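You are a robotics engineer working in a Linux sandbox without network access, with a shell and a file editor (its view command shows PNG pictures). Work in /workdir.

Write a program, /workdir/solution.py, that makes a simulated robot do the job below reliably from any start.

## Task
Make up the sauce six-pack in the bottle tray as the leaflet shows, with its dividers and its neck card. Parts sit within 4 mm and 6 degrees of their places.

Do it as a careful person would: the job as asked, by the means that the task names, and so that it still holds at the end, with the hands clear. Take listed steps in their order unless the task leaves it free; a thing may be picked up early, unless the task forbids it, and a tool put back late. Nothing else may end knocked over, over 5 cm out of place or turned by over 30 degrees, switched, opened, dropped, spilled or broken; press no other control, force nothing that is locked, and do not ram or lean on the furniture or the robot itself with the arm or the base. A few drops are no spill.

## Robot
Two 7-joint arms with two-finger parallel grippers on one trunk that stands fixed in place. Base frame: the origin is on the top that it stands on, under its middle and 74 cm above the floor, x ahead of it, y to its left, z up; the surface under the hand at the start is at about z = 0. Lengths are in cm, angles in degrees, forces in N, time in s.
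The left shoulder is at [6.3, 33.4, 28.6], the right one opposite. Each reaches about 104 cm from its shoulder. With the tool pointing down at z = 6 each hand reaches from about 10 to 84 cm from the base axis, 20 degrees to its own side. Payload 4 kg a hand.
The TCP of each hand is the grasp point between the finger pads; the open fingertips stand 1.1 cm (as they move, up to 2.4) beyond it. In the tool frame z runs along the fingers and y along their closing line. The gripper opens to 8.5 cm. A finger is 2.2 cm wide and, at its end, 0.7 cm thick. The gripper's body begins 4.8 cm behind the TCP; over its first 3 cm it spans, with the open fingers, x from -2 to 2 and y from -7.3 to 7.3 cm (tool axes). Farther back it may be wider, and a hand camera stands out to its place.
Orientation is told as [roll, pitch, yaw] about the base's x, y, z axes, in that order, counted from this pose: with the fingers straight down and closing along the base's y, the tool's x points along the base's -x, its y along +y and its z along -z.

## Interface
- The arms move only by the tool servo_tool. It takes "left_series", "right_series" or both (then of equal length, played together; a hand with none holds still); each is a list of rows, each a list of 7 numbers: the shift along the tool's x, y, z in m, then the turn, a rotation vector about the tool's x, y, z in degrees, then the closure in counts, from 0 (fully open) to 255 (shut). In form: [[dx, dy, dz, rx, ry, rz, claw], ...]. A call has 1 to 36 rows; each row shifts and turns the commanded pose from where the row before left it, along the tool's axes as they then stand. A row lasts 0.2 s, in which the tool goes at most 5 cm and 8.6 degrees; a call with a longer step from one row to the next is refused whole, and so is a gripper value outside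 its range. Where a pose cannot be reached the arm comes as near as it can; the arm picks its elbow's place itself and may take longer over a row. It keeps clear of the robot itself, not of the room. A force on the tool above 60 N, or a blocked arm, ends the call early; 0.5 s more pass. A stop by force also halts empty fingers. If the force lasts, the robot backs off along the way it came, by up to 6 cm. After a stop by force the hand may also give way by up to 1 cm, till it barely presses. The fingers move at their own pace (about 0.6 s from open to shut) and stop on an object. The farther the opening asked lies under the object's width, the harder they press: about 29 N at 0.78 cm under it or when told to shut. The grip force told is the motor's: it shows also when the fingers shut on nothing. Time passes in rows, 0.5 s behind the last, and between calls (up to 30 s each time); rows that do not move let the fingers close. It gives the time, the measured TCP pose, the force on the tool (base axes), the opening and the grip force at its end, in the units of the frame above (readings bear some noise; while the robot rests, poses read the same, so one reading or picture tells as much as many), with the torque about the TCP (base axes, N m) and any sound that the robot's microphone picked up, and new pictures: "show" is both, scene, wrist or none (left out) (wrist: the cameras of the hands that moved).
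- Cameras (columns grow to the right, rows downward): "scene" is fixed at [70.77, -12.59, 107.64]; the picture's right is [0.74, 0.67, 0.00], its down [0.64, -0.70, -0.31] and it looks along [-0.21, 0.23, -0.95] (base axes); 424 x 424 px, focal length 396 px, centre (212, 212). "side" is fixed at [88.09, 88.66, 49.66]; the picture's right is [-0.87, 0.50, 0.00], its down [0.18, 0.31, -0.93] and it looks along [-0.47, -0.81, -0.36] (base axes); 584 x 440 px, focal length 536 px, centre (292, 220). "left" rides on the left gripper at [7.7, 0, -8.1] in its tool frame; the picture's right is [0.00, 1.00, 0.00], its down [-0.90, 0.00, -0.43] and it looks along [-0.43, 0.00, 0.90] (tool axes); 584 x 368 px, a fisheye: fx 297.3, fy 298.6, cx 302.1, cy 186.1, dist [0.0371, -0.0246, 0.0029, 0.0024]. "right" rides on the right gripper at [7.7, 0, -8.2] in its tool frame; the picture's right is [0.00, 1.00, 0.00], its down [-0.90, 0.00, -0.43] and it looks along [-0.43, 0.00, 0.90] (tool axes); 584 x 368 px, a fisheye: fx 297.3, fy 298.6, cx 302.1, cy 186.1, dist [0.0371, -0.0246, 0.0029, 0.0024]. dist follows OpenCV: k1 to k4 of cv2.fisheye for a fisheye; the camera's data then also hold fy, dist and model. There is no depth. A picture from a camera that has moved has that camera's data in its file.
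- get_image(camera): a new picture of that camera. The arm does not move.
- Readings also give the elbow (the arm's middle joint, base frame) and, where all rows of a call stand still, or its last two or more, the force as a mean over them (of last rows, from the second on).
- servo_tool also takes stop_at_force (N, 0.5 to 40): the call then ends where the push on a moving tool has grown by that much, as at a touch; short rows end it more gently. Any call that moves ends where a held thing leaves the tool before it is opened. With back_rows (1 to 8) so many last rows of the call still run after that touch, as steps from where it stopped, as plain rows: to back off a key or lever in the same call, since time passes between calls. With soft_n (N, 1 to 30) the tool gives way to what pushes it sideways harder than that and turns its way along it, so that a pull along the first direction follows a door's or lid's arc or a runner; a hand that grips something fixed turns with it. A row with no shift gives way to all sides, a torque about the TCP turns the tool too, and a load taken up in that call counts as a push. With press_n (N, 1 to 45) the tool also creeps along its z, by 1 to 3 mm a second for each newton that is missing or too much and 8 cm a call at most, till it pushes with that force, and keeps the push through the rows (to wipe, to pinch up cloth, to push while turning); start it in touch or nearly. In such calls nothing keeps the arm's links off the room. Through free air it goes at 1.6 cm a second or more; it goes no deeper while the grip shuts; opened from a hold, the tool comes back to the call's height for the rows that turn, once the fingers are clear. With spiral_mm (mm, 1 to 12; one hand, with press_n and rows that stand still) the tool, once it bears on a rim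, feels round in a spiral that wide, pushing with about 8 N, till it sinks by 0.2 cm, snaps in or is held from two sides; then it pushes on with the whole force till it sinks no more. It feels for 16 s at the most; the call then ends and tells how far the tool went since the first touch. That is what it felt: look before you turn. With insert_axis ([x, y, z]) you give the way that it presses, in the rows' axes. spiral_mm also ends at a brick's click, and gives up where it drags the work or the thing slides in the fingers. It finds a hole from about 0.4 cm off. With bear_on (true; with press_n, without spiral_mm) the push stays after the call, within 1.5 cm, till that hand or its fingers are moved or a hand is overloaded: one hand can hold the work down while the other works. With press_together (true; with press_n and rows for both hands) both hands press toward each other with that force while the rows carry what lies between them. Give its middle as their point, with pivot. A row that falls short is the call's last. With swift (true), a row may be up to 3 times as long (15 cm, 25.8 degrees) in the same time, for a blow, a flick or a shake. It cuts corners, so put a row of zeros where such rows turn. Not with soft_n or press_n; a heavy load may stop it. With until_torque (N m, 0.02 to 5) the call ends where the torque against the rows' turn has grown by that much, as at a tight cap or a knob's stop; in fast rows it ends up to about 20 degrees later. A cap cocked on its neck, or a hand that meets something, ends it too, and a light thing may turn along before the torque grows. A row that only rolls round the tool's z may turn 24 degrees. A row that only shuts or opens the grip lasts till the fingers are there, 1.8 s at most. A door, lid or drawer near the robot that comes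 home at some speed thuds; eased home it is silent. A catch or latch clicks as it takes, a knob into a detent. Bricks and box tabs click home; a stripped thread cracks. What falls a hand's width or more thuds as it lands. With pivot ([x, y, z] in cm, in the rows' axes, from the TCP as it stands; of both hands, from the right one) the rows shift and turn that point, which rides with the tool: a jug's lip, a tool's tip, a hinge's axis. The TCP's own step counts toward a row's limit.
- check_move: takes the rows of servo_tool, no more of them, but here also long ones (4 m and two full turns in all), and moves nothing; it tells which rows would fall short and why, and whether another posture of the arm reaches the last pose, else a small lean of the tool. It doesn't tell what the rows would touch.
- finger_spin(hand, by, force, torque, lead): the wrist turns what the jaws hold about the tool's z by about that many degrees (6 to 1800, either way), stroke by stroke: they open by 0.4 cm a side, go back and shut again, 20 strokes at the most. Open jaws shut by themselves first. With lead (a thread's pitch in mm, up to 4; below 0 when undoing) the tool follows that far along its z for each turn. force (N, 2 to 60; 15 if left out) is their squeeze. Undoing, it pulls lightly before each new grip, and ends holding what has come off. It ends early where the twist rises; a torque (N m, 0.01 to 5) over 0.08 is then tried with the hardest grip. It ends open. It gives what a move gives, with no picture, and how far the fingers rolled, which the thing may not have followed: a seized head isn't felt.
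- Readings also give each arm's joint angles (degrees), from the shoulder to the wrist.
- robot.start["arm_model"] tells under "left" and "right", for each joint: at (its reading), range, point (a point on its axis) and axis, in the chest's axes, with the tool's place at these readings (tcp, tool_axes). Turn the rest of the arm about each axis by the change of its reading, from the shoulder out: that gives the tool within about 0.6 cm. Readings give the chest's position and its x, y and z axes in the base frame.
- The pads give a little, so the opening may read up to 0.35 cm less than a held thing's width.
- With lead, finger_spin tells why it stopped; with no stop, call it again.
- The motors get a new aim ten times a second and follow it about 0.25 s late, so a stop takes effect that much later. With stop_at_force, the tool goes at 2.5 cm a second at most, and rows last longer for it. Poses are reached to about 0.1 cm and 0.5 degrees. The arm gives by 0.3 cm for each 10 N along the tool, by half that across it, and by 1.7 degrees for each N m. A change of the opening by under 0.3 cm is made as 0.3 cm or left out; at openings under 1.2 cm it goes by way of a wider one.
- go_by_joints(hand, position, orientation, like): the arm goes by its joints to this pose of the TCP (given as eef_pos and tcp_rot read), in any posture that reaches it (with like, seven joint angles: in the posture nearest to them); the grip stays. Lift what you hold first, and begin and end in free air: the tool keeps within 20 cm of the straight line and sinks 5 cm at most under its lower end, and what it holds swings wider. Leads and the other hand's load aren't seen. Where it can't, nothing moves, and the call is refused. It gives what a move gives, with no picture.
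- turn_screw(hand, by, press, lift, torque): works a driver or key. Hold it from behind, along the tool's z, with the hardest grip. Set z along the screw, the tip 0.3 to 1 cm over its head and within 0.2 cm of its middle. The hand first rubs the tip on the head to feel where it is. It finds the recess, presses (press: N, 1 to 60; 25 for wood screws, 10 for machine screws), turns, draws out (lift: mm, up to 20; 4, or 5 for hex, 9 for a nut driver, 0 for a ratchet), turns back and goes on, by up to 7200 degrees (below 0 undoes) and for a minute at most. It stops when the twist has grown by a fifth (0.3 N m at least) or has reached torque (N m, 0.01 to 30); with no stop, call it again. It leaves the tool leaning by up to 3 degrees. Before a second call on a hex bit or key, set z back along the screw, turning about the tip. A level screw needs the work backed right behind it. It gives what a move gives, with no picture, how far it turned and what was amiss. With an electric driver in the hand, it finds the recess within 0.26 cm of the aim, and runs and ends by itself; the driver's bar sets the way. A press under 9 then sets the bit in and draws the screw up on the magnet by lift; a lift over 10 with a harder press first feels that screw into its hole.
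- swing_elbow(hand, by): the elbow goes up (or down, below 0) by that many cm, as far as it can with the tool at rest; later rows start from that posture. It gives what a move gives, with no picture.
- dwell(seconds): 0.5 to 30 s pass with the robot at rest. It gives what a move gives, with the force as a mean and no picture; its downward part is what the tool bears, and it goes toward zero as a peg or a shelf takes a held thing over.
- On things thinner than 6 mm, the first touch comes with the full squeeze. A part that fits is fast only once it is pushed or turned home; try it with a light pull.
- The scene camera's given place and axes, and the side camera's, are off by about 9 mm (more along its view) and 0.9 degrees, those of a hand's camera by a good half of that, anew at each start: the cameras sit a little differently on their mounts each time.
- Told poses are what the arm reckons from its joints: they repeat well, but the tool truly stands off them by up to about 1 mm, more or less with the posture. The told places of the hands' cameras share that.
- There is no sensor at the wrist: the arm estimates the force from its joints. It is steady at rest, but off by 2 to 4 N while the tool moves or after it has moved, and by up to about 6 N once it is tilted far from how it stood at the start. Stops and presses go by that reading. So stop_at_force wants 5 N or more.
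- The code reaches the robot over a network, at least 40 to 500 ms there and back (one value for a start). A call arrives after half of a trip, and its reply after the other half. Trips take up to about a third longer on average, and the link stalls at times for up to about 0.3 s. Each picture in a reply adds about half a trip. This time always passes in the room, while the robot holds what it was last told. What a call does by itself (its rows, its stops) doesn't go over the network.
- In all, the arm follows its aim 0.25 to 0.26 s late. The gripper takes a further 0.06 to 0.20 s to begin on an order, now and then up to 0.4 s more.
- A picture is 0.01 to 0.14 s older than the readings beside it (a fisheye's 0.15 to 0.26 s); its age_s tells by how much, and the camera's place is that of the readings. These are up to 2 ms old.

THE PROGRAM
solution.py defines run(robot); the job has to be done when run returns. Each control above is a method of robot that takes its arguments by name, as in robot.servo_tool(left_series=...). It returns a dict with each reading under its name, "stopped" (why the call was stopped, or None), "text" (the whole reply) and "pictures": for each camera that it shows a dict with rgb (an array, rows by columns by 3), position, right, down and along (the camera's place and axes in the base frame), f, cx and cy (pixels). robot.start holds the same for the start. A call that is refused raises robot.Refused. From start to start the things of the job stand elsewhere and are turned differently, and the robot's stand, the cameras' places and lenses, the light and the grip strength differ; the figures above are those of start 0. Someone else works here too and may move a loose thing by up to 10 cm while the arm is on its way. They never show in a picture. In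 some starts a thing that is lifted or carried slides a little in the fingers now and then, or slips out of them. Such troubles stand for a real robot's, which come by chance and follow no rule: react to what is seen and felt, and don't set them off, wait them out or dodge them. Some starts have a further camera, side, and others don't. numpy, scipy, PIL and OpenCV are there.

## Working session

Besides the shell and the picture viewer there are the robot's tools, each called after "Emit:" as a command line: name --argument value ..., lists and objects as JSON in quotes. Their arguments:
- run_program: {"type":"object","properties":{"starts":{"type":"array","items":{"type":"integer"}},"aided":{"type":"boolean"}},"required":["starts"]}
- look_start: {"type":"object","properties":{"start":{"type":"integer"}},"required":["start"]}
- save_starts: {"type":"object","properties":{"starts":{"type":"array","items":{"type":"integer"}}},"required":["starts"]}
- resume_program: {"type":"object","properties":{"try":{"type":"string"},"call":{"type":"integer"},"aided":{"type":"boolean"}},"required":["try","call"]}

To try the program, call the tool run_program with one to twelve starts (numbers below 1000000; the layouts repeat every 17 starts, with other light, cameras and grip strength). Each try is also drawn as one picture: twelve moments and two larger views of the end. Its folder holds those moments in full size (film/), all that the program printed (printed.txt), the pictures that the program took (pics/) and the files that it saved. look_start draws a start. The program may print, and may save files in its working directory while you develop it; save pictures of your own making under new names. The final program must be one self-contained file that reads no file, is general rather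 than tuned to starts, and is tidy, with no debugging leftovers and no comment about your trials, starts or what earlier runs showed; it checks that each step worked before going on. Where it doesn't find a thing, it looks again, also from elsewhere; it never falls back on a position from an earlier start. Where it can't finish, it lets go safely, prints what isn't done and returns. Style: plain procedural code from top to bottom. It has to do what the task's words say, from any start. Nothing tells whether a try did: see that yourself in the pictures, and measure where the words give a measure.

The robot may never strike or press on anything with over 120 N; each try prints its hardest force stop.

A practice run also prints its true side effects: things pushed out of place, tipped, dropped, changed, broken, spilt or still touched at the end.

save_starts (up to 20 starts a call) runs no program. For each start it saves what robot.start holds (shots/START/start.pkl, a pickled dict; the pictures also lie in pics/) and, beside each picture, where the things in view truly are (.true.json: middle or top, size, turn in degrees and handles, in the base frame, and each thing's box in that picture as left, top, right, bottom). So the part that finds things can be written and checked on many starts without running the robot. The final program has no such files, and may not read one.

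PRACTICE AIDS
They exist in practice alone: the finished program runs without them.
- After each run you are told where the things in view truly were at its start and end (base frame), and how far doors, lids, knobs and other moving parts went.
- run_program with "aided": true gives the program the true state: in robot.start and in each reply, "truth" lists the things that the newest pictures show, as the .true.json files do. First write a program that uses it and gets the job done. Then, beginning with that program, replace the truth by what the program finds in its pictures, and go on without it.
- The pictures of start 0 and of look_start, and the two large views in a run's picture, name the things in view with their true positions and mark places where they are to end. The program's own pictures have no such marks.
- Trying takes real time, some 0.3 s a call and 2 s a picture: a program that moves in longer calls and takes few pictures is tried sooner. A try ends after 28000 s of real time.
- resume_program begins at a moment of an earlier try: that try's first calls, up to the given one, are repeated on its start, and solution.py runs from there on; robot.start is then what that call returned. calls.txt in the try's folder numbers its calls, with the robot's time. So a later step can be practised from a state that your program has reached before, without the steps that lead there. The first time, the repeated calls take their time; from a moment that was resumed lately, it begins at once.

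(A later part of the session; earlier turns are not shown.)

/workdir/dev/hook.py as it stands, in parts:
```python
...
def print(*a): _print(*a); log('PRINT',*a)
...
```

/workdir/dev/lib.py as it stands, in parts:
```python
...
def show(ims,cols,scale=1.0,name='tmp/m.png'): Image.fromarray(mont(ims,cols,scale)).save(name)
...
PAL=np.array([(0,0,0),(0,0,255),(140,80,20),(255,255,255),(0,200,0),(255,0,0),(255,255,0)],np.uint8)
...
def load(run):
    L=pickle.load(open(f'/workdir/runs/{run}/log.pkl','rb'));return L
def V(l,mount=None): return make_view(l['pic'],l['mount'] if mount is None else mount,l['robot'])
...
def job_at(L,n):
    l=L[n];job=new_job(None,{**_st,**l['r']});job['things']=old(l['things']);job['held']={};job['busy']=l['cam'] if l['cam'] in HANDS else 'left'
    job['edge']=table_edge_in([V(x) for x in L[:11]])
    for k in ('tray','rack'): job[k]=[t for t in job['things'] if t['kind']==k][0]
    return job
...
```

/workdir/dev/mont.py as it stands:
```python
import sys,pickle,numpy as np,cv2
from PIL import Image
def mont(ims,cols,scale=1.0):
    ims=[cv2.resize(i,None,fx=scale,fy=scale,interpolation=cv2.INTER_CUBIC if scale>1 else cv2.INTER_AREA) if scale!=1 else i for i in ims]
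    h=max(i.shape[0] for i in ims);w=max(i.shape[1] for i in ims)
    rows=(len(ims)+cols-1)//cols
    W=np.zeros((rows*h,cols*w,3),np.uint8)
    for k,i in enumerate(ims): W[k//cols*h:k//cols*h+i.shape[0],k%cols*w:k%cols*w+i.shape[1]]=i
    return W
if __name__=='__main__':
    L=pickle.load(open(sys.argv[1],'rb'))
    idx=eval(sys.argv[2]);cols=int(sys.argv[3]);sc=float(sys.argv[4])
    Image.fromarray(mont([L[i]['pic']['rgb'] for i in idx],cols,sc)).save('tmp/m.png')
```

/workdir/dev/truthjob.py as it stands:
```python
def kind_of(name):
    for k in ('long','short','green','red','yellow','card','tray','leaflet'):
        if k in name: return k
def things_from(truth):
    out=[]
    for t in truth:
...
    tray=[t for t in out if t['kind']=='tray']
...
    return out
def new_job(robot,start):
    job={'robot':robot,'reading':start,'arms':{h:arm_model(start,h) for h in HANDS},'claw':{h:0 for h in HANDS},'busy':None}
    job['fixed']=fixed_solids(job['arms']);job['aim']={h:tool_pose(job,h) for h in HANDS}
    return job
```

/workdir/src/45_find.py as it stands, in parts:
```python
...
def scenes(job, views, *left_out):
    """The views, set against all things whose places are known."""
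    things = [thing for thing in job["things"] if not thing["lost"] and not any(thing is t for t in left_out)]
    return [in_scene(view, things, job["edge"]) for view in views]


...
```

```bash
cd /workdir && cat src/40_plan.py
```

```text
# ---------------------------------------------------------------- obstacles

def solids_of(thing):
    """The room that a thing takes up."""
    kind, T = thing["kind"], thing["pose"]
    if thing["lost"]:
        height, radius = (27, 35) if kind == "leaflet" else (14, 15)
        return [solid(upright(T, 0), (0, 0), (0, 0), (0, height), radius)]
    if kind in COLOURS:
        return [solid(T, (0, 0), (0, 0), (0, 8.6), BOTTLE_RADIUS), solid(T, (0, 0), (0, 0), (0, BOTTLE_HEIGHT), CAP_RADIUS)]
    if kind in DIVIDER_HALF:
        half = DIVIDER_HALF[kind]
        return [solid(T, (-half, half), (-0.15, 0.15), (0, DIVIDER_HEIGHT))]
    if kind == "card":
        x, y, z = NECK_CARD
        return [solid(T, (-x, x), (-y, y), (0, 0.3)), solid(T, (-5, 5), (-0.15, 0.15), (0, z))]
    if kind == "tray":
        x, y, z = TRAY
        walls = [solid(T, (-x, x), sorted((s * y, s * (y - 0.3))), (0, z)) for s in (-1, 1)]
        walls += [solid(T, sorted((s * x, s * (x - 0.3))), (-y, y), (0, z)) for s in (-1, 1)]
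        x, y, z = TRAY_FRAME
        return walls + [solid(T, (-x, x), (-y, y), (0, z))]
    if kind == "rack":
        x, y, z = RACK
        return [solid(T, (-x, x), (-y, y), (0, z))]
    return [solid(T @ LEAFLET_BOARD, (-22, 22), (-0.7, 3), (-1, 31.3)), solid(T, (-22, 22), (-1, 10.5), (0, 13)),
            solid(T, (-22, 22), (-10, 0), (0, 1))]


def solids_except(job, *left_out):
    return [s for thing in job["things"] if not any(thing is t for t in left_out) for s in solids_of(thing)]


def outline_points(kind):
    """Points over the outside of a part, in its frame."""
    if kind in COLOURS:
        return np.array([(r * np.cos(a), r * np.sin(a), z) for a in np.radians(range(0, 360, 45))
                         for r, z in ((BOTTLE_RADIUS, 0), (BOTTLE_RADIUS, 3.8), (BOTTLE_RADIUS, 7.7), (CAP_RADIUS, BOTTLE_HEIGHT))])
    if kind == "card":
        x, y, _ = NECK_CARD
        return np.array([(a, b, 0) for a in np.linspace(-x, x, 8) for b in np.linspace(-y, y, 5)])
    half = DIVIDER_HALF[kind]
    return np.array([(a, 0, z) for a in np.linspace(-half, half, 9) for z in (0, 2.9, DIVIDER_HEIGHT)])


# ---------------------------------------------------------------- grips

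LIFT = 7.5
LEANS = (0, -10, 10, -20, 20, -30, 30, -40, 40, -48, 48)


def stands(part):
    return lean_of(part["pose"]) < 12


def grip_at(spot, lean, widths, cost, beyond=0.9, roll=0):
    """A tool pose in the frame of a part, with the part's width there and the openings that take and free it."""
    return {"tool": frame(*spot, roll=roll) @ frame(pitch=lean) @ DOWN @ frame(z=-beyond), "cost": cost,
            **dict(zip(("width", "around", "release"), widths))}


@functools.lru_cache(None)
def usual_grips(kind):
    """The grips from above by which a part goes into the tray. The hand may lean along its pads."""
    if kind in COLOURS:
        return [grip_at((0, 0, 11.95), lean, (2.6, 5.0, 3.5), 0) for lean in LEANS]
    if kind == "card":
        return [grip_at((x, 0, NECK_CARD[2] - 0.7), lean, (0.3, 3.0, 1.2), 0.3 * abs(x), 1.2)
                for lean in LEANS for x in (0, -2.4, 2.4)]
    return [grip_at((x, 0, DIVIDER_HEIGHT - 1.1), lean, (0.3, 2.6, 1.5), 0.3 * abs(x))
            for lean in LEANS for x in ((0, -4.8, 4.8) if kind == "long" else (-2.2, 2.2))]


@functools.lru_cache(None)
def rescue_grips(kind):
    """The grips for a part that has fallen over."""
    plate, sides = (0.3, 2.0, 2.0), (-1, 1)
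    if kind in COLOURS:
        holds = [(5.8, (4.6, 7.0, 6.5), 0), (5.8, (4.6, 5.4, 5.4), 2), (2.5, (4.6, 5.6, 5.6), 3),
                 (12.0, (2.6, 3.4, 3.4), 8)]
        grips = [grip_at((0, 0, height), s * lean, widths, cost)
                 for height, widths, cost in holds for lean in (25, 45, 55, 70, 90, 115) for s in sides]
    elif kind == "card":
        grips = [grip_at((x, -s * (NECK_CARD[1] - 0.2), 0.15), lean, plate, 1, 0.9, 90 * s)
                 for x in (-PITCH / 2, PITCH / 2) for s in sides for lean in (0, -30, 30)]
    else:
        body = DIVIDER_HALF[kind] - 0.9
        grips = [grip_at((x, 0, DIVIDER_HEIGHT / 2), 0, (DIVIDER_HEIGHT, around, around), cost, beyond, 90 * s)
                 for x in (0, 1.6 - body, body - 1.6) for s in sides
                 for around, beyond, cost in ((7.4, 0.9, 2), (7.2, 1.75, 3), (6.4, 1.75, 5))]
        grips += [grip_at((s * (body - 0.6), 0, z), s * lean, plate, 1)
                  for s in sides for z, lean in ((4.4, 65), (4.4, 90), (1.6, 90), (1.6, 125))]
        grips += [grip_at((x, 0, 0.8), lean, plate, 1) for x in (2 - body, body - 2) for lean in (150, 180, 210)]
    own = solids_of({"kind": kind, "pose": frame(), "lost": False})
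    balls = [placed_balls(grip["tool"][None], hand_balls(grip["around"]))[0] for grip in grips]
    return [grip for grip, b in zip(grips, balls) if np.all(distance_to(own, b[:, :3], table=False) > b[:, 3])]


def grips_for(part):
    kind = part["kind"]
    if stands(part):
        return usual_grips(kind)
    return rescue_grips(kind) + (usual_grips(kind) if kind not in COLOURS or lean_of(part["pose"]) < 45 else [])


def likenesses(kind, T):
    """The turns that leave a part at a pose looking the same. A fallen bottle's first one has y level."""
    if kind not in COLOURS:
        return [frame(), frame(yaw=180)]
    first, step = (0, 30) if lean_of(T) < 1 else (np.degrees(np.arctan2(T[2, 1], T[2, 0])), 15)
    return [frame(yaw=first + yaw) for yaw in range(0, 360, step)]


def options(job, hand, part, T, grips, opening, height=LIFT, other=None):
    """Ways to reach a part at the pose T, each with the joint angles from which the hand goes in."""
    other = rest_posture(job, other_hand(hand)) if other is None else other
    found = []
    for width in sorted({grip[opening] for grip in grips}):
        pairs = [(grip, turn) for turn in likenesses(part["kind"], T) for grip in grips if grip[opening] == width]
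        goals = np.array([T @ turn @ grip["tool"] for grip, turn in pairs])
        tilt = 180 - lean_of(goals)
        awkward = (tilt / 28) ** 2 + 0.25 * (tilt > 3) + 4 * np.abs(goals[:, 2, 1])
        q, index, cost = strokes(surroundings(job, hand, width, solids_except(job, part), other=other), goals, height)
        found += [{"hand": hand, "q": angles, "grip": pairs[i][0], "turn": pairs[i][1], "cost": c + awkward[i]}
                  for angles, i, c in zip(q, index, cost)]
    return found


def grips_in(ways):
    return list({id(way["grip"]): way["grip"] for way in ways}.values())


def pairings(job, part, place, takes, puts):
    """Transfers made of a way to take a part and a way to put it with the same grip, best first."""
    plans = []
    for grip in grips_in(puts):
        firsts, seconds = ([way for way in ways if way["grip"] is grip] for ways in (takes, puts))
        if not firsts:
            continue
        hand = firsts[0]["hand"]
        q, r = (np.array([way["q"] for way in ways]) for ways in (firsts, seconds))
        cost = np.add.outer(*[[way["cost"] for way in ways] for ways in (firsts, seconds)]) + grip["cost"]
        cost += 0.15 * travel(joints(job, hand), q)[:, None] + 0.4 * travel(q[:, None], r) + (hand != job["busy"])
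        for i in np.argsort(cost.min(1))[:3]:
            plans.append({"part": part, "hand": hand, "grip": grip, "place": place, "cost": cost[i].min(),
                          "take": firsts[i], "put": seconds[cost[i].argmin()], "onward": None})
    return sorted(plans, key=lambda plan: plan["cost"])


def burden(plan):
    """The points of a held part in the tool frame, and the direction there that has to stay upright."""
    into = inv(plan["grip"]["tool"])
    level = stands(plan["part"]) and lean_of(plan["place"]) < 1
    return {"load": carry(into, outline_points(plan["part"]["kind"])), "keep": into[:3, 2] if level else None}


def first_passable(job, plans):
    """The best of some plans that has a free way from its part to its place."""
    for plan in sorted(plans, key=lambda plan: plan["cost"])[:6]:
        hand, held = plan["hand"], burden(plan)
        room = surroundings(job, hand, plan["grip"]["width"], solids_except(job, plan["part"]), held["load"],
                            rest_posture(job, other_hand(hand)))
        if route(room, plan["take"]["q"], plan["put"]["q"], held["keep"]):
            return plan
    return None


def ways_to_take(job, part):
    return {hand: options(job, hand, part, part["pose"], grips_for(part), "around") for hand in HANDS}


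def plan_direct(job, part, takes, place):
    """A transfer by one arm."""
    plans = []
    for hand in HANDS:
        puts = options(job, hand, part, place, grips_in(takes[hand]), "release")
        plans += pairings(job, part, place, takes[hand], puts)
    return first_passable(job, plans)


def plan_handover(job, part, takes, place):
    """A transfer in which one hand holds a fallen part out, so that the other can take it by its top."""
    spots = np.array(list(itertools.product((40, 30, 50, 60), (0, -15, 15, -30, 30), (13, 20, 30, 40))), float)
    spots = spots[distance_to(solids_except(job, part), spots, table=False) > 10]
    spots = spots[np.argsort(norm((spots - (40, 0, 0)) * (1, 1, 1.5)))]
    puts = {hand: options(job, hand, part, place, usual_grips(part["kind"]), "release") for hand in HANDS}
    givers = [hand for hand in HANDS if takes[hand] and puts[other_hand(hand)]]
    for spot, yaw, giver in itertools.product(spots[:30], (0, 40, -40), givers):
        taker = other_hand(giver)
        pose = frame(*spot, yaw, roll=45 if giver == "left" else -45)
        plans = pairings(job, part, pose, takes[giver], options(job, giver, part, pose, grips_in(takes[giver]), "around", 0))
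        for plan in plans[:8:2]:
            catches = options(job, taker, part, pose, grips_in(puts[taker]), "around", other=plan["put"]["q"])
            onward = pairings(job, part, place, [way for way in catches if way["cost"] < 9], puts[taker])
            if onward and first_passable(job, [plan]) and first_passable(job, onward):
                return {**plan, "onward": first_passable(job, onward)}
    return None


def free_spots(job, part):
    """Bare places on the table where a part can be set down, the handiest first."""
    spots = np.array([(x, y, 1.0) for x in range(0, 80, 5) for y in range(-60, 61, 5)])
    gaps = distance_to(solids_except(job, part) + job["fixed"], spots, table=False)
    good = (gaps > (7 if part["kind"] in COLOURS else 11)) & (inside_edge(job["edge"], spots) > 12)
    cost = norm(spots - centre_of(part)) + 0.5 * norm(spots - job["tray"]["pose"][:3, 3]) - 4 * np.minimum(gaps, 14)
    chosen = []
    for spot in spots[good][np.argsort(cost[good])]:
        if all(norm(spot - other) > 9 for other in chosen):
            chosen.append(spot)
    return [frame(x, y, 0, yaw_of(job["tray"]["pose"])) for x, y, _ in chosen[:10]]


def lying(kind, yaw):
    """The pose of a bottle or divider that lies on the table with its middle over the origin."""
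    attitude = frame(z=BOTTLE_RADIUS, pitch=-90) if kind in COLOURS else frame(z=0.15, roll=90)
    return frame(yaw=yaw) @ attitude @ frame(*-middle_of(kind))


def plan_for(job, part, place, detours=2):
    """The next transfer on a part's way to a place: straight there, by both hands or by way of a free spot."""
    kind, pose = part["kind"], part["pose"]
    takes = ways_to_take(job, part)
    if not any(takes.values()):
        return None
    plan = plan_direct(job, part, takes, place)
    if not plan and kind not in COLOURS and not stands(part):
        plan = plan_handover(job, part, takes, place)
    if plan or not detours:
        return plan
    spots = free_spots(job, part)
    rests = [(spot, 0) for spot in spots if kind not in DIVIDER_HALF or stands(part)]
    if detours > 1 and kind != "card" and not stands(part):
        rests += [(spot @ lying(kind, yaw), int(kind in COLOURS)) for spot in spots[:5] for yaw in (0, 90, 180, 270)]
    for rest, further in rests:
        plan = plan_direct(job, part, takes, rest)
        part["pose"] = rest
        leads_on = plan and plan_for(job, part, place, further)
        part["pose"] = pose
        if leads_on:
            return plan
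    return None


def plan_clearing(job, part):
    """A transfer that moves away a loose part which keeps the hands from another."""
    neighbours = [thing for thing in loose_parts(job) if thing is not part and thing["kind"] not in DIVIDER_HALF]
    for neighbour in sorted(neighbours, key=lambda thing: norm(centre_of(thing) - centre_of(part))):
        takes = ways_to_take(job, neighbour) if norm(centre_of(neighbour) - centre_of(part)) < 16 else None
        for spot in free_spots(job, neighbour) if takes else []:
            plan = norm(spot[:3, 3] - centre_of(part)) > 20 and plan_direct(job, neighbour, takes, spot)
            if plan:
                return plan
    return None


def places(job):
    return [(kind, job["tray"]["pose"] @ frame(*offset)) for kind, offset in STEPS]


def sits_at(thing, kind, place):
    off = inv(place) @ thing["pose"]
    square = lean_of(off) < 6 and (kind in COLOURS or abs(off[1, 0]) < 0.1)
    return thing["kind"] == kind and not thing["lost"] and norm(off[:3, 3]) < 0.55 and square


def open_steps(job):
    return [step for step in places(job) if not any(sits_at(thing, *step) for thing in job["things"])]


def loose_parts(job):
    return [thing for thing in job["things"] if thing["kind"] not in ("tray", "rack", "leaflet")
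            and not any(sits_at(thing, *step) for step in places(job))]


def plan_step(job, kind, place):
    """The next transfer toward a step of the leaflet. What has fallen on the tray or over comes first."""
    parts = [part for part in loose_parts(job) if part["kind"] == kind]
    on_tray = [part for part in parts if np.all(np.abs(carry(inv(job["tray"]["pose"]), centre_of(part))[:2]) < TRAY[:2])]
    fallen = [part for part in parts if not stands(part)]
    for group in [on_tray] if on_tray else [fallen, [part for part in parts if stands(part)]]:
        for detours in (0, 2):
            plans = [plan for plan in (plan_for(job, part, place, detours) for part in group) if plan]
            if plans:
                return min(plans, key=lambda plan: plan["cost"])
    for part in on_tray or parts:
        plan = plan_clearing(job, part)
        if plan:
            return plan
    for part in parts:
        part["lost"] = True
    raise Trouble(f"no arm can bring the {NAMES[kind]} to its place")


# ---------------------------------------------------------------- going and looking

CAMERA = frame(7.7, 0, -8.15)
CAMERA_SIGHT = frame(pitch=-16.5)[:3, 2]


def go(job, hand, q, solids, load=None, keep=None):
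    """Bring an arm to a posture through free air."""
    for _ in range(2):
        room = surroundings(job, hand, opening_of(job, hand), solids, load)
        way = route(room, joints(job, hand), q, keep)
        if way is None:
            raise Trouble(f"the {hand} arm finds no free way")
        stopped = follow(job, hand, way)
        if stopped != "another posture":
            break
    if stopped:
        raise Trouble(f"the {hand} arm did not arrive ({stopped})")


def make_way(job, hand):
    """Put the other arm to rest, so that this one can work."""
    other = other_hand(hand)
    rest = rest_posture(job, other)
    if np.abs(joints(job, other) - rest).max() > np.radians(15):
        go(job, other, rest, solids_except(job))
    job["busy"] = hand


def view_of(job, camera, picture):
    arms = [arm_balls(job["arms"][hand], joints(job, hand))[:-4 if hand == camera else None] for hand in HANDS]
    return make_view(picture, job["mounts"].setdefault(camera, np.zeros(6)), np.concatenate(arms))


def look(job, camera):
    if camera in HANDS:
        time.sleep(PICTURE_AGE)
    return view_of(job, camera, job["robot"].get_image(camera=camera)["pictures"][camera])


def look_round(job, hand, target, distances, count, solids, leans=(0, 15, -15)):
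    """Views of a target through a hand's camera, from as different sides as the arm reaches."""
    goals, costs = [], []
    for distance, yaw, lean in itertools.product(distances, range(0, 360, 30), leans):
        goals.append(frame(*target, yaw, lean) @ DOWN @ frame(*(-distance * CAMERA_SIGHT)) @ inv(CAMERA))
        costs.append(((lean - leans[0]) / 20) ** 2 + abs(distance - distances[0]) / 8)
    q, index, cost = strokes(surroundings(job, hand, opening_of(job, hand), solids), goals, 0, least=1.5)
    cost, sides = cost + np.array(costs)[index], np.array(goals)[index, :3, 0]
    views = []
    for _ in range(count + 2 if len(q) else 0):
        i = np.argmin(cost + 0.5 * travel(joints(job, hand), q))
        cost += 3 * np.maximum(sides @ sides[i], 0) ** 2
        if route(surroundings(job, hand, opening_of(job, hand), solids), joints(job, hand), q[i]):
            go(job, hand, q[i], solids)
            views.append(look(job, hand))
        if len(views) == count:
            break
    return views


def look_aside(job, hand):
    """A view from beside the hand's place, where the faces of a divider under it show. The hand stays there."""
    solids = solids_except(job)
    room = surroundings(job, hand, opening_of(job, hand), solids)
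    goals = np.array([raised(job["aim"][hand] @ frame(y=y), z) for z in (2, 6, 11) for y in (9, -9, 6, -6)])
    q, reached = track(room["arm"], np.tile(joints(job, hand), (len(goals), 1)), goals, 6)
    for posture in q[reached & (joint_room(room["arm"], q).min(1) > 0.05) & (clearance(room, q) > 1.5)]:
        if route(room, joints(job, hand), posture):
            go(job, hand, posture, solids)
            return [look(job, hand)]
    return []
```

```bash
cd /workdir && cat src/45_find.py src/50_job.py
```

```text
# ---------------------------------------------------------------- finding things

SURVEYS = [{"left": [(52, 48), (15, 52)], "right": [(50, 12), (20, 12), (50, -25), (18, -25)]},
           {"right": [(35, -50), (65, -5), (-3, -17)], "left": [(35, 30), (65, 28), (-3, 17), (30, 68)]}]
UNSURVEYED = [solid(frame(), (-200, 200), (-200, 200), (0, 28))]
IN_RACK = doubt(1, 0.2, 0, 3, 0, 0.7)
IN_TRAY = doubt(0.15, 0.15, 0, 0, 0, 0.5)


def doubt_of(kind, T):
    """How a thing at a pose may be off: only along the table where it rests on that, else in any way."""
    level = inv(T) @ frame(*carry(T, middle_of(kind)))
    if kind in DIVIDER_HALF and lean_of(T) < 0.1:
        return doubt(1, 0.5, 0, 3, 0, 2)
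    if min(lean_of(T), abs(lean_of(T) - 90)) < 0.1:
        return doubt(2, 2, 0, 0, 0, 10, about=level)
    return doubt(0.7, 0.7, 0.7, 6, 6, 6, about=level)


def scenes(job, views, *left_out):
    """The views, set against all things whose places are known."""
    things = [thing for thing in job["things"] if not thing["lost"] and not any(thing is t for t in left_out)]
    return [in_scene(view, things, job["edge"]) for view in views]


def fitted(views, kind, pose, spread=None, reaches=(10, 5, 2)):
    """A thing fitted to the pictures from a rough pose, with the count and share of its outline that agrees."""
    thing = {"kind": kind, "pose": pose, "lost": False}
    fit(views, [thing], [doubt_of(kind, pose) if spread is None else spread], reaches)
    return thing, *agreement(views, thing)


def straightened(T):
    """A divider that leans a little is taken as upright, through the middle of its top."""
    top = carry(T, (0, 0, DIVIDER_HEIGHT - 1.1))
    return frame(*top[:2], T[2, 3], yaw_of(T)) if lean_of(T) < 7 and abs(T[2, 0]) < 0.03 else T


def fixed_views(job):
    return [look(job, camera) for camera in job["mounts"] if camera not in HANDS]


def survey_views(job, targets):
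    """Views from high above the table, ending with both arms at rest."""
    views = []
    for hand in targets:
        for x, y in targets[hand]:
            views += look_round(job, hand, (x, y, 0), (52,), 1, UNSURVEYED, leans=(10, 0, -10, 20))
        go(job, hand, rest_posture(job, hand), UNSURVEYED)
    return views + fixed_views(job)


def vacant(job, space):
    """The columns of a space that are over the table and hold no known thing."""
    spots = space["cells"][:, :, 0] + (0, 0, 0.3)
    corners = [np.concatenate(SHAPES[thing["kind"]]) for thing in job["things"]]
    taken = [solid(thing["pose"], *zip(c.min(0), c.max(0))) for thing, c in zip(job["things"], corners)]
    return (inside_edge(job["edge"], spots) > 0) & (distance_to(taken + job["fixed"], spots, table=False) > 0.5)


def find_standing(job, views, space, kind, count, least):
    """Add the things of a kind that stand on the table. Returns whether there are enough of them."""
    yaws = [0] if kind in COLOURS else range(0, 180, 6)
    found = search(space, kind, [frame(yaw=yaw) for yaw in yaws], count, vacant(job, space))
    fits = [fitted(views, kind, pose) for score, pose in found if score > least]
    things = [thing for thing, agreeing, _ in fits if agreeing > 10]
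    job["things"] += things
    return len(things) == count


def find_leaflet(job, views, space):
    """The leaflet's stand looks much the same from behind, so several guesses are tried on its edges."""
    guesses, allowed = [], vacant(job, space)
    for first in range(0, 360, 30):
        guesses += search(space, "leaflet", [frame(yaw=first + yaw) for yaw in range(0, 30, 6)], 2, allowed)
    facing = [(score, pose) for score, pose in guesses if carry(inv(pose), job["tray"]["pose"][:3, 3])[1] < 0]
    fits = [fitted(views, "leaflet", pose, doubt(4, 4, 0, 0, 0, 10), (24, 12, 5, 2))
            for _, pose in sorted(facing, key=lambda guess: -guess[0])[:6]]
    fits = [entry for entry in fits if entry[1] > 40 and entry[2] > 0.5]
    if fits:
        job["things"].append(max(fits, key=lambda entry: entry[1])[0])
    return bool(fits)


def grooves(job):
    return [job["rack"]["pose"] @ frame(0, y, RACK_FLOOR) for y in RACK_GROOVES]


def find_dividers(job, views):
    """Tell which groove of the rack holds the long divider."""
    fits = [{kind: fitted(views, kind, groove, IN_RACK, (4, 2)) for kind in DIVIDER_HALF} for groove in grooves(job)]
    longest = max(fits, key=lambda groove: np.prod(groove["long"][1:]) - np.prod(groove["short"][1:]))
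    found = [groove["long" if groove is longest else "short"] for groove in fits]
    job["things"] += [{**thing, "pose": upright(thing["pose"], RACK_FLOOR)} for thing, _, _ in found]
    return all(share > 0.3 for _, _, share in found)


def find_things(job, views):
    """List what stands on the table. Returns the kinds of things that are missing."""
    job["things"] = []
    job["edge"] = table_edge_in(views)
    if not find_standing(job, views, tally(scenes(job, views), ROOM[0], (*ROOM[1][:2], 9)), "tray", 1, 0.35):
        return ["tray"]
    job["tray"] = job["things"][-1]
    job["tray_views"] = list(views)
    fit_cameras(job, (14, 8, 4, 2))
    space = tally(scenes(job, views, job["tray"]), *ROOM)
    missing = [] if find_leaflet(job, views, space) else ["leaflet"]
    missing += [] if find_standing(job, views, space, "card", 1, 0.4) else ["card"]
    against_the_rest = scenes(job, views)
    missing += [colour for colour in COLOURS if not find_standing(job, against_the_rest, space, colour, 2, 0.22)]
    if not find_standing(job, views, space, "rack", 1, 0.13):
        return missing + ["rack"]
    job["rack"] = job["things"][-1]
    return missing + ([] if find_dividers(job, views) else ["short"])


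def fit_cameras(job, reaches):
    """Find out how the cameras sit on their mounts, from all views of the tray."""
    tray = job["tray"]
    fit(job["tray_views"], [tray], [doubt_of("tray", tray["pose"])], reaches, list(job["mounts"].values()))


def survey(job):
    """Look over the table until everything is found, then at the tray from close by with each hand."""
    views = [view_of(job, camera, picture) for camera, picture in job["robot"].start["pictures"].items()]
    for hand in HANDS:
        if job["aim"][hand][2, 3] < 33:
            slide_to(job, hand, raised(job["aim"][hand], 33 - job["aim"][hand][2, 3]))
    for targets in SURVEYS:
        views += survey_views(job, targets)
        missing = find_things(job, views)
        if not missing:
            break
    if missing:
        raise Trouble("not found: " + ", ".join(NAMES[kind] for kind in missing))
    for hand in sorted(HANDS, key=lambda hand: -norm(job["arms"][hand]["point"][0] - centre_of(job["rack"]))):
        make_way(job, hand)
        job["tray_views"] += look_round(job, hand, centre_of(job["tray"]), (26, 32, 40), 4, solids_except(job))
    fit_cameras(job, (8, 4, 2, 2))
    if agreement(job["tray_views"], job["tray"])[1] < 0.5:
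        raise Trouble("the tray does not look as it should")


# ---------------------------------------------------------------- finding things again

def is_gone(job, thing, views):
    """Whether pictures show the background where a thing should be."""
    support, against = evidence(scenes(job, views, thing), thing)
    return against > 2 + 0.4 * support


def movables(job):
    return loose_parts(job) + [thing for thing in job["things"] if thing["kind"] == "leaflet"]


def notice_moved(job, views):
    """Mark the loose things as lost that are gone from their places. Returns whether there are any."""
    for thing in movables(job):
        thing["lost"] = thing["lost"] or is_gone(job, thing, views)
    return any(thing["lost"] for thing in job["things"])


def refit(job, thing, views, reaches):
    """Bring a thing's pose up to date. Returns whether its outline is there."""
    found, agreeing, share = fitted(scenes(job, views, thing), thing["kind"], thing["pose"], reaches=reaches)
    if agreeing < 12 or share < 0.45:
        return False
    thing["pose"] = straightened(found["pose"]) if thing["kind"] in DIVIDER_HALF else found["pose"]
    return True


def guesses_for(job, thing, space):
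    """Poses in which a lost thing may be, each with its doubt, if not the usual one, and its credit."""
    kind = thing["kind"]
    seats = [place for other, place in places(job) if other == kind or {kind, other} <= set(COLOURS)]
    guesses = [(place, IN_TRAY, 1.0) for place in seats]
    families = [[frame(yaw=yaw) for yaw in range(0, 1 if kind in COLOURS else 360, 6)]]
    if kind in COLOURS or kind in DIVIDER_HALF:
        families.append([lying(kind, yaw) for yaw in range(0, 360, 6)])
    if kind in DIVIDER_HALF:
        guesses += [(groove, IN_RACK, 1.0) for groove in grooves(job)]
    poses = [(pose, 0.97) for rests in families for _, pose in search(space, kind, rests, 2)]
    if kind != "leaflet":
        poses += [(pose, 0.88) for seed in range(3) for _, pose in search_freely(space, kind, seed)]
    guesses += [(pose, None, credit) for pose, credit in poses]
    if kind in DIVIDER_HALF:
        upside_down = frame(z=DIVIDER_HEIGHT, roll=180)
        guesses += [(pose @ upside_down, None, credit) for pose, credit in poses if lean_of(pose) > 1]
    return guesses


def locate(job, thing, views, low, high):
    """Search a box for a lost thing, by what the known things leave unexplained. Returns whether it is found."""
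    kind, views = thing["kind"], scenes(job, views)
    best = 0
    for pose, spread, credit in guesses_for(job, thing, tally(views, low, high)):
        if evidence(views, {"kind": kind, "pose": pose})[0] < 3:
            continue
        found, agreeing, share = fitted(views, kind, pose, spread, (12, 7, 4, 2))
        support, against = evidence(views, found)
        worth = credit * (support - 3 * against) * (1 + share)
        if worth > max(best, 8) and agreeing > 15 and share > 0.4:
            best = worth
            thing.update(found, pose=straightened(found["pose"]) if kind in DIVIDER_HALF else found["pose"])
    return best > 0


def views_near(job, target):
    """Views of a spot from all sides, by the working hand or else by the other."""
    views = []
    for hand in (job["busy"], other_hand(job["busy"])):
        if len(views) < 3:
            make_way(job, hand)
            views += look_round(job, hand, target, (38, 46), 4, solids_except(job), leans=(-12, 0, 15))
    return views + fixed_views(job)


def find_again(job, thing):
    """Look for a lost thing near its last place, then all over the table, and see what it has pushed."""
    near = centre_of(thing) * (1, 1, 0)
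    views = views_near(job, near + (0, 0, 3))
    for other in movables(job):
        if not other["lost"] and not is_gone(job, other, views):
            refit(job, other, views, (8, 4, 2))
    notice_moved(job, views)
    reach = 40 if thing["kind"] == "leaflet" else 28
    if not locate(job, thing, views, near - (reach, reach, 0), near + (reach, reach, reach)):
        go(job, job["busy"], rest_posture(job, job["busy"]), solids_except(job))
        views += survey_views(job, SURVEYS[0])
        notice_moved(job, views)
        if not locate(job, thing, views, *ROOM):
            raise Trouble(f"the {NAMES[thing['kind']]} is not to be found")


# ---------------------------------------------------------------- taking and placing

# Where to try next when a part meets a rim: shifts along and across the pads.
FEELS = [(0, 0), (0.25, 0), (-0.25, 0), (0, 0.2), (0, -0.2), (0.5, 0), (-0.5, 0)]
SEATED = 1.3


def holds(job, plan):
    return abs(opening_of(job, plan["hand"]) - plan["grip"]["width"] + 0.05) < 0.2 + 0.08 * plan["grip"]["width"]


def check_hold(job, plan):
    if not holds(job, plan):
        raise Trouble(f"the {NAMES[plan['part']['kind']]} is not in the hand")


def tool_at(pose, way):
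    return pose @ way["turn"] @ way["grip"]["tool"]


def approach(job, plan):
    """Go above a part and look at it. Returns whether all is where the plan has it."""
    part, hand = plan["part"], plan["hand"]
    before = part["pose"]
    make_way(job, hand)
    set_grip(job, hand, plan["grip"]["around"])
    go(job, hand, plan["take"]["q"], solids_except(job))
    views = [look(job, hand)]
    if notice_moved(job, views + fixed_views(job)):
        return False
    if part["kind"] in DIVIDER_HALF or not stands(part):
        views += look_aside(job, hand)
        go(job, hand, plan["take"]["q"], solids_except(job))
    part["lost"] = not refit(job, part, views, (14, 7, 3, 2))
    corners = outline_points(part["kind"])
    return not part["lost"] and norm(carry(part["pose"], corners) - carry(before, corners)).max() < 0.7


def take(job, plan):
    """Close the hand on a part, get it from the other hand if that holds it, and lift it."""
    part, hand = plan["part"], plan["hand"]
    goal = tool_at(part["pose"], plan["take"])
    if slide_to(job, hand, backed(goal, LIFT)) or slide_to(job, hand, goal, stop_at_force=12):
        part["lost"] = True
        slide_to(job, hand, backed(goal, LIFT))
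        raise Trouble(f"the hand met something on its way to the {NAMES[part['kind']]}")
    set_grip(job, hand, 0)
    job["held"][hand] = plan
    check_hold(job, plan)
    giver = other_hand(hand)
    if giver in job["held"]:
        set_grip(job, giver, job["held"].pop(giver)["grip"]["around"])
        slide_to(job, giver, job["aim"][giver] @ frame(z=-5))
        make_way(job, hand)
    stopped = slide_to(job, hand, backed(goal, LIFT), 2.0)
    check_hold(job, plan)
    if stopped:
        raise Trouble(f"the {NAMES[part['kind']]} does not come free")


def aim_at_tray(job, plan):
    """The tool pose that puts the held part in its place, after a last look from above it."""
    part, hand = plan["part"], plan["hand"]
    views = [look(job, hand)]
    tray, _, share = fitted(views, "tray", job["tray"]["pose"], doubt(0.1, 0.1, 0, 0, 0, 0.2), (4, 2))
    place = tray["pose"] @ inv(job["tray"]["pose"]) @ plan["place"] if share > 0.5 else plan["place"]
    grip = plan["grip"]["tool"]
    if part["kind"] == "card":
        tool, slid = tool_pose(job, hand), doubt(0.3, 0.1, 0.4, 0.5, 4, 0.5, about=grip)
        card, _, share = fitted(scenes(job, views, part), "card", tool @ inv(grip), slid, (14, 7, 3, 2))
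        grip = inv(card["pose"]) @ tool if share > 0.5 else grip
    return place @ plan["put"]["turn"] @ grip


def lower(job, plan, goal, feels):
    """Bring the held part down to a tool pose. Where it meets a rim, lift it a little and try beside that.

    Returns whether it got down.
    """
    hand = plan["hand"]
    height = LIFT
    for along, across in feels:
        side = goal[:3, 1]
        beside = frame(*(along * np.cross(side, (0, 0, 1)) + across * side)) @ goal
        slide_to(job, hand, backed(beside, height), 1.0)
        slide_to(job, hand, beside, stop_at_force=10)
        check_hold(job, plan)
        height = tool_pose(job, hand)[2, 3] - goal[2, 3]
        if height < SEATED:
            return True
        height += 0.8
        slide_to(job, hand, backed(beside, height))
    return False


def let_go(job, plan, pose):
    hand = plan["hand"]
    set_grip(job, hand, plan["grip"]["release"])
    del job["held"][hand]
    plan["part"]["pose"] = pose
    slide_to(job, hand, backed(job["aim"][hand], LIFT))


def sits_right(job, part, hand):
    """Whether the hand's camera shows a part that was just put into the tray."""
    views = look_aside(job, hand) if part["kind"] in DIVIDER_HALF else []
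    support, against = evidence(scenes(job, views or [look(job, hand)], part), part)
    return support > 1 and against < 0.5 + 0.3 * support


def transfer(job, plan):
    """Take a part and bring it where the plan wants it: to the tray, to a free spot or to the other hand."""
    part, hand, onward = plan["part"], plan["hand"], plan["onward"]
    plan["from"] = part["pose"]
    take(job, plan)
    go(job, hand, plan["put"]["q"], solids_except(job, part), **burden(plan))
    check_hold(job, plan)
    if onward:
        part["pose"] = plan["place"]
        set_grip(job, onward["hand"], onward["grip"]["around"])
        go(job, onward["hand"], onward["take"]["q"], solids_except(job))
        check_hold(job, plan)
        transfer(job, onward)
        return
    final = any(sits_at({**part, "pose": plan["place"]}, *step) for step in places(job))
    goal = aim_at_tray(job, plan) if final else tool_at(plan["place"], plan["put"])
    if not lower(job, plan, goal, FEELS if final else FEELS[:1]):
        slide_to(job, hand, backed(goal, LIFT))
        raise Trouble(f"the {NAMES[part['kind']]} does not go down into its place")
    let_go(job, plan, plan["place"])
    part["lost"] = final and not sits_right(job, part, hand)


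def put_back(job, plan):
    """Set a held part down where it came from, or on a free spot if it came from the other hand."""
    part, hand = plan["part"], plan["hand"]
    way, pose = plan["take"], plan["from"]
    if pose[2, 3] > BOTTLE_HEIGHT - 1:
        ways = [(way, spot) for spot in free_spots(job, part)[:4]
                for way in options(job, hand, part, spot, [plan["grip"]], "release")]
        way, pose = min(ways, key=lambda entry: entry[0]["cost"], default=(way, pose))
    make_way(job, hand)
    go(job, hand, way["q"], solids_except(job, part), burden(plan)["load"])
    lower(job, plan, tool_at(pose, way), FEELS)
    let_go(job, plan, pose)


def rise_clear(job, hand):
    """Raise an empty hand until it is above everything near it."""
    room = surroundings(job, hand, opening_of(job, hand), solids_except(job))
    q, goal = joints(job, hand)[None], job["aim"][hand]
    for _ in range(15):
        higher, reached = track(room["arm"], q, raised(goal, 2)[None])
        if clearance(room, q)[0] > 2 or not reached[0] or joint_room(room["arm"], higher).min() < 0.03:
            break
        q, goal = higher, raised(goal, 2)
    slide_to(job, hand, goal)


def free_hands(job):
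    """After trouble: open the hands that have lost their part, and put back what is still held."""
    job["reading"] = job["robot"].dwell(seconds=0.5)
    for hand, plan in sorted(job["held"].items(), key=lambda entry: holds(job, entry[1])):
        if holds(job, plan):
            put_back(job, plan)
        else:
            plan["part"]["pose"] = tool_pose(job, hand) @ inv(plan["grip"]["tool"])
            del job["held"][hand]
            set_grip(job, hand, plan["grip"]["around"])
            slide_to(job, hand, backed(job["aim"][hand], 4))
        plan["part"]["lost"] = True


def pack_is_whole(job):
    """Look the finished pack over. Parts that are not in their places are marked as lost."""
    views = look_round(job, job["busy"], centre_of(job["tray"]) + (0, 0, 6), (26, 34), 2, solids_except(job))
    for thing in job["things"]:
        if thing["kind"] in (*COLOURS, "card") and is_gone(job, thing, views):
            thing["lost"] = True
    return not open_steps(job)


def work_on(job):
    """Do the next thing that needs doing. Returns whether the pack is finished."""
    lost = [thing for thing in job["things"] if thing["lost"]]
    if job["held"]:
        free_hands(job)
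    elif lost:
        for hand in HANDS:
            rise_clear(job, hand)
        find_again(job, lost[0])
    elif open_steps(job):
        plan = plan_step(job, *open_steps(job)[0])
        if approach(job, plan):
            transfer(job, plan)
    else:
        return pack_is_whole(job)
    return False


def make_up(job):
    """Work until the pack is finished, or until the same step has gone wrong too often."""
    troubles = []
    for _ in range(150):
        try:
            if work_on(job):
                return
        except Trouble as trouble:
            print(f"Trouble: {trouble}.")
            troubles.append((len(open_steps(job)), str(trouble)))
            if troubles.count(troubles[-1]) > (8 if job["held"] else 2):
                break


def withdraw(job):
    """Leave both hands empty and out of the way."""
    for hand in HANDS:
        if hand in job["held"]:
            slide_to(job, hand, raised(job["aim"][hand], -job["aim"][hand][2, 3]), stop_at_force=8)
            let_go(job, job["held"][hand], job["held"][hand]["from"])
        rise_clear(job, hand)
    try:
        for hand in HANDS:
            make_way(job, hand)
    except Trouble as trouble:
        print(f"Trouble: {trouble}.")


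def run(robot):
    start = robot.start
    job = {"robot": robot, "reading": start, "arms": {hand: arm_model(start, hand) for hand in HANDS},
           "claw": dict.fromkeys(HANDS, 0), "mounts": {}, "things": [], "busy": None, "held": {}}
    job["fixed"] = fixed_solids(job["arms"])
    job["aim"] = {hand: tool_pose(job, hand) for hand in HANDS}
    try:
        survey(job)
    except Trouble as trouble:
        print(f"Nothing is done: {trouble}.")
        return
    make_up(job)
    withdraw(job)
    left = [NAMES[kind] for kind, _ in open_steps(job)]
    print("Not in place: " + ", ".join(left) + "." if left else "The six-pack is made up.")
```

```bash
cd /workdir && cat dev/hook.py dev/lib.py dev/sum.py tmp/a.py; ls runs shots/0 | head -80
```

```text
# ================================================================ development logging
import pickle, copy, traceback, sys as _sys
LOG=[]; _f=open('log.txt','w'); _print=print; _J={}; _TRUTH={}; _N=[0]
np.set_printoptions(precision=2,suppress=True,linewidth=200)
def log(*a): _print(f"[{_J['job']['reading']['t'] if 'job' in _J else 0:6.1f} c{_N[0]}]",*a,file=_f,flush=True)
def print(*a): _print(*a); log('PRINT',*a)
def _kind(name):
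    for k in ('long','short','green','red','yellow','card','tray','leaflet'):
        if k in name: return k
_H={'card':3.2,'long':2.9,'short':2.9,'tray':2.6,'leaflet':0,'rack':0}
def _err(thing):
    c=carry(thing['pose'],[0,0,_H.get(thing['kind'],6.45)])
    ts=sorted(_TRUTH.get(thing['kind'],[]),key=lambda t:norm(np.array(t['centre'])-c))
    s=f"{thing['kind']} {thing['state']} at {c.round(2)} yaw {yaw_of(thing['pose']):.1f} lean {lean_of(thing['pose']):.0f}"
    if ts:
        t=ts[0]; s+=f" err {(c-np.array(t['centre'])).round(2)} dyaw {((yaw_of(thing['pose'])-t['yaw']+90)%180-90) if thing['kind'] not in COLOURS else 0:.1f} tilt {t['tilt']}"
    return s
class _Robot:
    def __init__(s,r): s.r=r; s.start=r.start; s.Refused=r.Refused; s.note(r.start)
    def note(s,x):
        if x.get('truth'):
            for k in set(_kind(t['name']) for t in x['truth']): _TRUTH[k]=[t for t in x['truth'] if _kind(t['name'])==k]
            _J['truth']=x['truth']
    def __getattr__(s,n):
        def call(**k):
            _N[0]+=1
            try: x=getattr(s.r,n)(**k)
            except s.r.Refused as e:
                log('REFUSED',n,e); raise
            s.note(x)
            if x.get('stopped'): log('  stopped',n,x['stopped'][:150])
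            for l in x.get('text','').split('\n'):
                if l.lower().startswith('sound') : log('  ',l[:120])
            return x
        return call
def _state(job): return copy.deepcopy({k:v for k,v in job.items() if k not in('robot','tray_views','reading')})
_view_of=view_of
def view_of(job,camera,picture):
    _J['job']=job
    v=_view_of(job,camera,picture)
    LOG.append(dict(cam=camera,pic=picture,r={k:x for k,x in job['reading'].items() if k not in('pictures','truth')},truth=_J.get('truth'),call=_N[0],
        tag='/'.join(f.name for f in traceback.extract_stack()[:-1] if f.name in _TRACED),mount=v['mount'].copy(),robot=v['robot'],things=copy.deepcopy(job['things'])))
    v['n']=len(LOG)-1
    return v
_TRACED=set()
def _trace(name,before=None,after=None):
    if name not in globals(): return
    f=globals()[name]; _TRACED.add(name)
    def g(*a,**k):
        if before: log(name,before(*a,**k))
        t=time.process_time()
        try: r=f(*a,**k)
        except Trouble as e:
            log(name,'TROUBLE',e); raise
        if after: log(name,'->',after(r,*a,**k),f'({time.process_time()-t:.1f}s)')
        return r
    globals()[name]=g
_STATES={}
def _keep(job):
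    _STATES[_N[0]]=(_state(job),[v['n'] for v in job.get('tray_views',[])]); return ''
_trace('survey')
_trace('find_things',None,lambda r,job,views:str(r)+''.join('\n      '+_err(t) for t in job['things']))
_trace('calibrate',None,lambda r,job,hand:(hand,_err(job['tray']),job['mounts'][hand]))
_trace('do_step',lambda job,kind,*a:'======== '+kind+_keep(job))
_trace('plan_step',lambda job,*a:_keep(job),lambda p,*a:(p['hand'],'cost',round(float(p['cost']),1),'lean',round(180-lean_of(p['grip']['tool'])),'final',p['final'],_err(p['part'])))
_trace('approach',None,lambda r,job,plan:(r,_err(plan['part'])))
_trace('take',None,lambda r,job,plan:opening_of(job,plan['hand']))
_trace('aim_at_tray',None,lambda r,job,plan:twist(inv(plan['place']@plan['put_turn']@plan['grip']['tool'])@r))
_trace('lower',None,lambda r,job,plan,goal,*a:(twist(inv(goal)@tool_pose(job,plan['hand'])),job['reading'][plan['hand']+'_ft_force']))
_trace('sits_right',None,lambda r,job,part,views:(r,[v['n'] for v in views],_err(part)))
_trace('free_hand',lambda job,*a:_keep(job))
_trace('find_again',lambda job,thing:_keep(job)+_err(thing),lambda r,job,thing:_err(thing))
_trace('locate',None,lambda r,job,thing,views,*a:(r,[v['n'] for v in views]))
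_fitted=fitted
def fitted(views,kind,*a,**k):
    r=_fitted(views,kind,*a,**k)
    if len(views)<6: log('    fitted',[v.get('n') for v in views],_err(r[0]),r[1],round(r[2],2))
    return r
_run=run
def run(robot):
    try: _run(_Robot(robot))
    except Exception:
        log(traceback.format_exc()); _print(traceback.format_exc()[-600:])
    finally:
        pickle.dump(LOG,open('log.pkl','wb')); pickle.dump(_STATES,open('states.pkl','wb'))
        if 'job' in _J: _print('t',_J['job']['reading']['t'],'calls',_N[0])
import sys,pickle,glob,time
sys.path.insert(0,'/workdir/dev')
from mont import mont
from PIL import Image
for f in sorted(glob.glob('/workdir/src/*.py')): exec(compile(open(f).read(),f,'exec'))
exec(open('/workdir/dev/truthjob.py').read())
def show(ims,cols,scale=1.0,name='tmp/m.png'): Image.fromarray(mont(ims,cols,scale)).save(name)
def draw(view,things,reach=4,S=2):
    im=cv2.resize((view['rgb']*255).astype(np.uint8),None,fx=S,fy=S,interpolation=cv2.INTER_CUBIC)
    for t in things:
        m,_,_=sightings(view,t,reach);P=seen_points(view,t)
        for uv,e in zip(project(view,carry(t['pose'],P)),m):
            c=(255,0,255) if np.isnan(e) else (0,255,0) if abs(e)<1 else (255,128,0)
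            cv2.circle(im,tuple(np.rint((uv+.5)*S-.5).astype(int).tolist()),1,c,-1)
    return im
_st=pickle.load(open('/workdir/shots/0/start.pkl','rb'));ARMS={h:arm_model(_st,h) for h in HANDS}
def logview(l,M):
    balls=np.concatenate([arm_balls(ARMS[h],np.radians(l['r'][h+'_joint angles']))[:(-4 if h==l['cam'] else None)] for h in HANDS])
    return make_view(l['pic'],M[l['cam']],balls)
PAL=np.array([(0,0,0),(0,0,255),(140,80,20),(255,255,255),(0,200,0),(255,0,0),(255,255,0)],np.uint8)
np.set_printoptions(precision=2,suppress=True,linewidth=180)
def calibrated(L):
    first=[l['tag'] for l in L].index('grip')
    ls=L[:first]+[l for l in L[first:] if l['tag']=='tray']
    M={c:np.zeros(6) for c in('left','right','scene')}
    V=[logview(l,M) for l in ls]
    tray=[t for l in L for t in things_from(l['truth']) if t['kind']=='tray'][0];T0=tray['pose']
    fit(V,[tray],[ON_TABLE],(14,8,4,2,2),list(M.values()))
    return M,tray,T0
def toolof(l):
    return tool_pose({'reading':l['r']},l['cam'])
def load(run):
    L=pickle.load(open(f'/workdir/runs/{run}/log.pkl','rb'));return L
def V(l,mount=None): return make_view(l['pic'],l['mount'] if mount is None else mount,l['robot'])
def img(l): return np.asarray(l['pic']['rgb'])

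def seen_points(view,t):
    P,_=outline(view,t['kind'],t['pose']);local=carry(inv(camera_pose(view))@t['pose'],P)
    seen=(local[:,2]>1)&(norm(local)<sample(view['depth'],pixels(view,local))+.5)
    if t['kind'] in COLOURS: seen&=P[:,2]>BOTTLE_SHOULDER
    return P[seen]
def old(things): return [{'kind':t['kind'],'pose':t['pose'],'lost':t.get('lost',t.get('state')=='lost')} for t in things]
def job_at(L,n):
    l=L[n];job=new_job(None,{**_st,**l['r']});job['things']=old(l['things']);job['held']={};job['busy']=l['cam'] if l['cam'] in HANDS else 'left'
    job['edge']=table_edge_in([V(x) for x in L[:11]])
    for k in ('tray','rack'): job[k]=[t for t in job['things'] if t['kind']==k][0]
    return job
def err(thing,truth):
    c=centre_of(thing);ts=sorted([t for t in truth if kind_of(t['name'])==thing['kind']],key=lambda t:norm(c-t['centre']))
    return f"{thing['kind']} {c} lean {lean_of(thing['pose']):.0f}"+(f" err {c-ts[0]['centre']} tilt {ts[0]['tilt']}" if ts else '')
import sys,glob,re
for d in sorted(glob.glob(f'/workdir/runs/{sys.argv[1]}_*'),key=lambda d:int(re.findall(r'\d+',d)[-1])):
    print('##',d.split('/')[-1])
    try: t=open(d+'/log.txt').read().split('\n')
    except: continue
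    for l in t:
        if re.search(r'stopped|PRINT|find_again ->|REFUSED|Traceback|Error|approach -> \((np\.)?False|sits_right -> \((np\.)?False|final., False|find_things -> \[.+\]$',l): print('  ',l.replace('; the commanded pose is now the measured one','')[:int(sys.argv[2]) if len(sys.argv)>2 else 150])
exec(open('dev/lib.py').read())
import re
for d in sorted(glob.glob('runs/00[89]_*')):
    r=d.split('/')[-1];ms=re.findall(r'locate -> \(\w+, (\[.*?\])',open(d+'/log.txt').read())
    if not ms: continue
    L=load(r)
    for m in ms[:3]:
        ns=eval(m)
        if len(ns)>6: continue
        job=job_at(L,ns[0]);views=[V(L[n]) for n in ns];thing=[t for t in job['things'] if t['lost']][0]
        t0=time.time();near=centre_of(thing)*(1,1,0)
        notice_moved(job,views);n=sum(t['lost'] for t in job['things'])
        ok=locate(job,thing,views,near-(28,28,0),near+28)
        print(r,ns[0],n,ok,err(thing,[t for n in ns for t in L[n]['truth']]),round(time.time()-t0,1))
runs:
002_start0
003_start0
004_start0
005_start0
006_start0
006_start2
007_start1
007_start10
007_start13
007_start14
007_start3
007_start4
007_start5
007_start6
007_start7
007_start8
008_start0
008_start1
008_start11
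008_start9
009_start12
009_start15
009_start16
009_start17
009_start18
009_start19
009_start2
009_start20
009_start21
009_start3
009_start4
009_start5
010_start0
011_start0
011_start17

shots/0:
pics
start.pkl
```

```bash
cd /workdir && cat dev/truthjob.py && cat > tmp/b.py <<'E'
exec(open('dev/lib.py').read())
import re
r=sys.argv[1];ms=re.findall(r'locate -> \(\w+, (\[.*?\])',open(f'runs/{r}/log.txt').read())
L=load(r);ns=eval(ms[int(sys.argv[2])]);print(ns)
job=job_at(L,ns[0]);views=[V(L[n]) for n in ns];thing=[t for t in job['things'] if t['lost']][0]
sc=scenes(job,views)
ims=[]
for v in sc:
    ims+= [(v['rgb']*255).astype(np.uint8),PAL[v['clues'][1]]]
show(ims,4,0.6)
E
python tmp/b.py 009_start19 0
```

```text
def kind_of(name):
    for k in ('long','short','green','red','yellow','card','tray','leaflet'):
        if k in name: return k
def things_from(truth):
    out=[]
    for t in truth:
        out.append({'lost':False,'kind':kind_of(t['name']),'pose':frame(t['centre'][0],t['centre'][1],t['foot_top_z'][0],t['yaw'])})
    tray=[t for t in out if t['kind']=='tray']
    if tray: out.append({'lost':False,'kind':'rack','pose':tray[0]['pose']@frame(-25,5)})
    return out
def new_job(robot,start):
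    job={'robot':robot,'reading':start,'arms':{h:arm_model(start,h) for h in HANDS},'claw':{h:0 for h in HANDS},'busy':None}
    job['fixed']=fixed_solids(job['arms']);job['aim']={h:tool_pose(job,h) for h in HANDS}
    return job
[26, 27, 28, 29]
```

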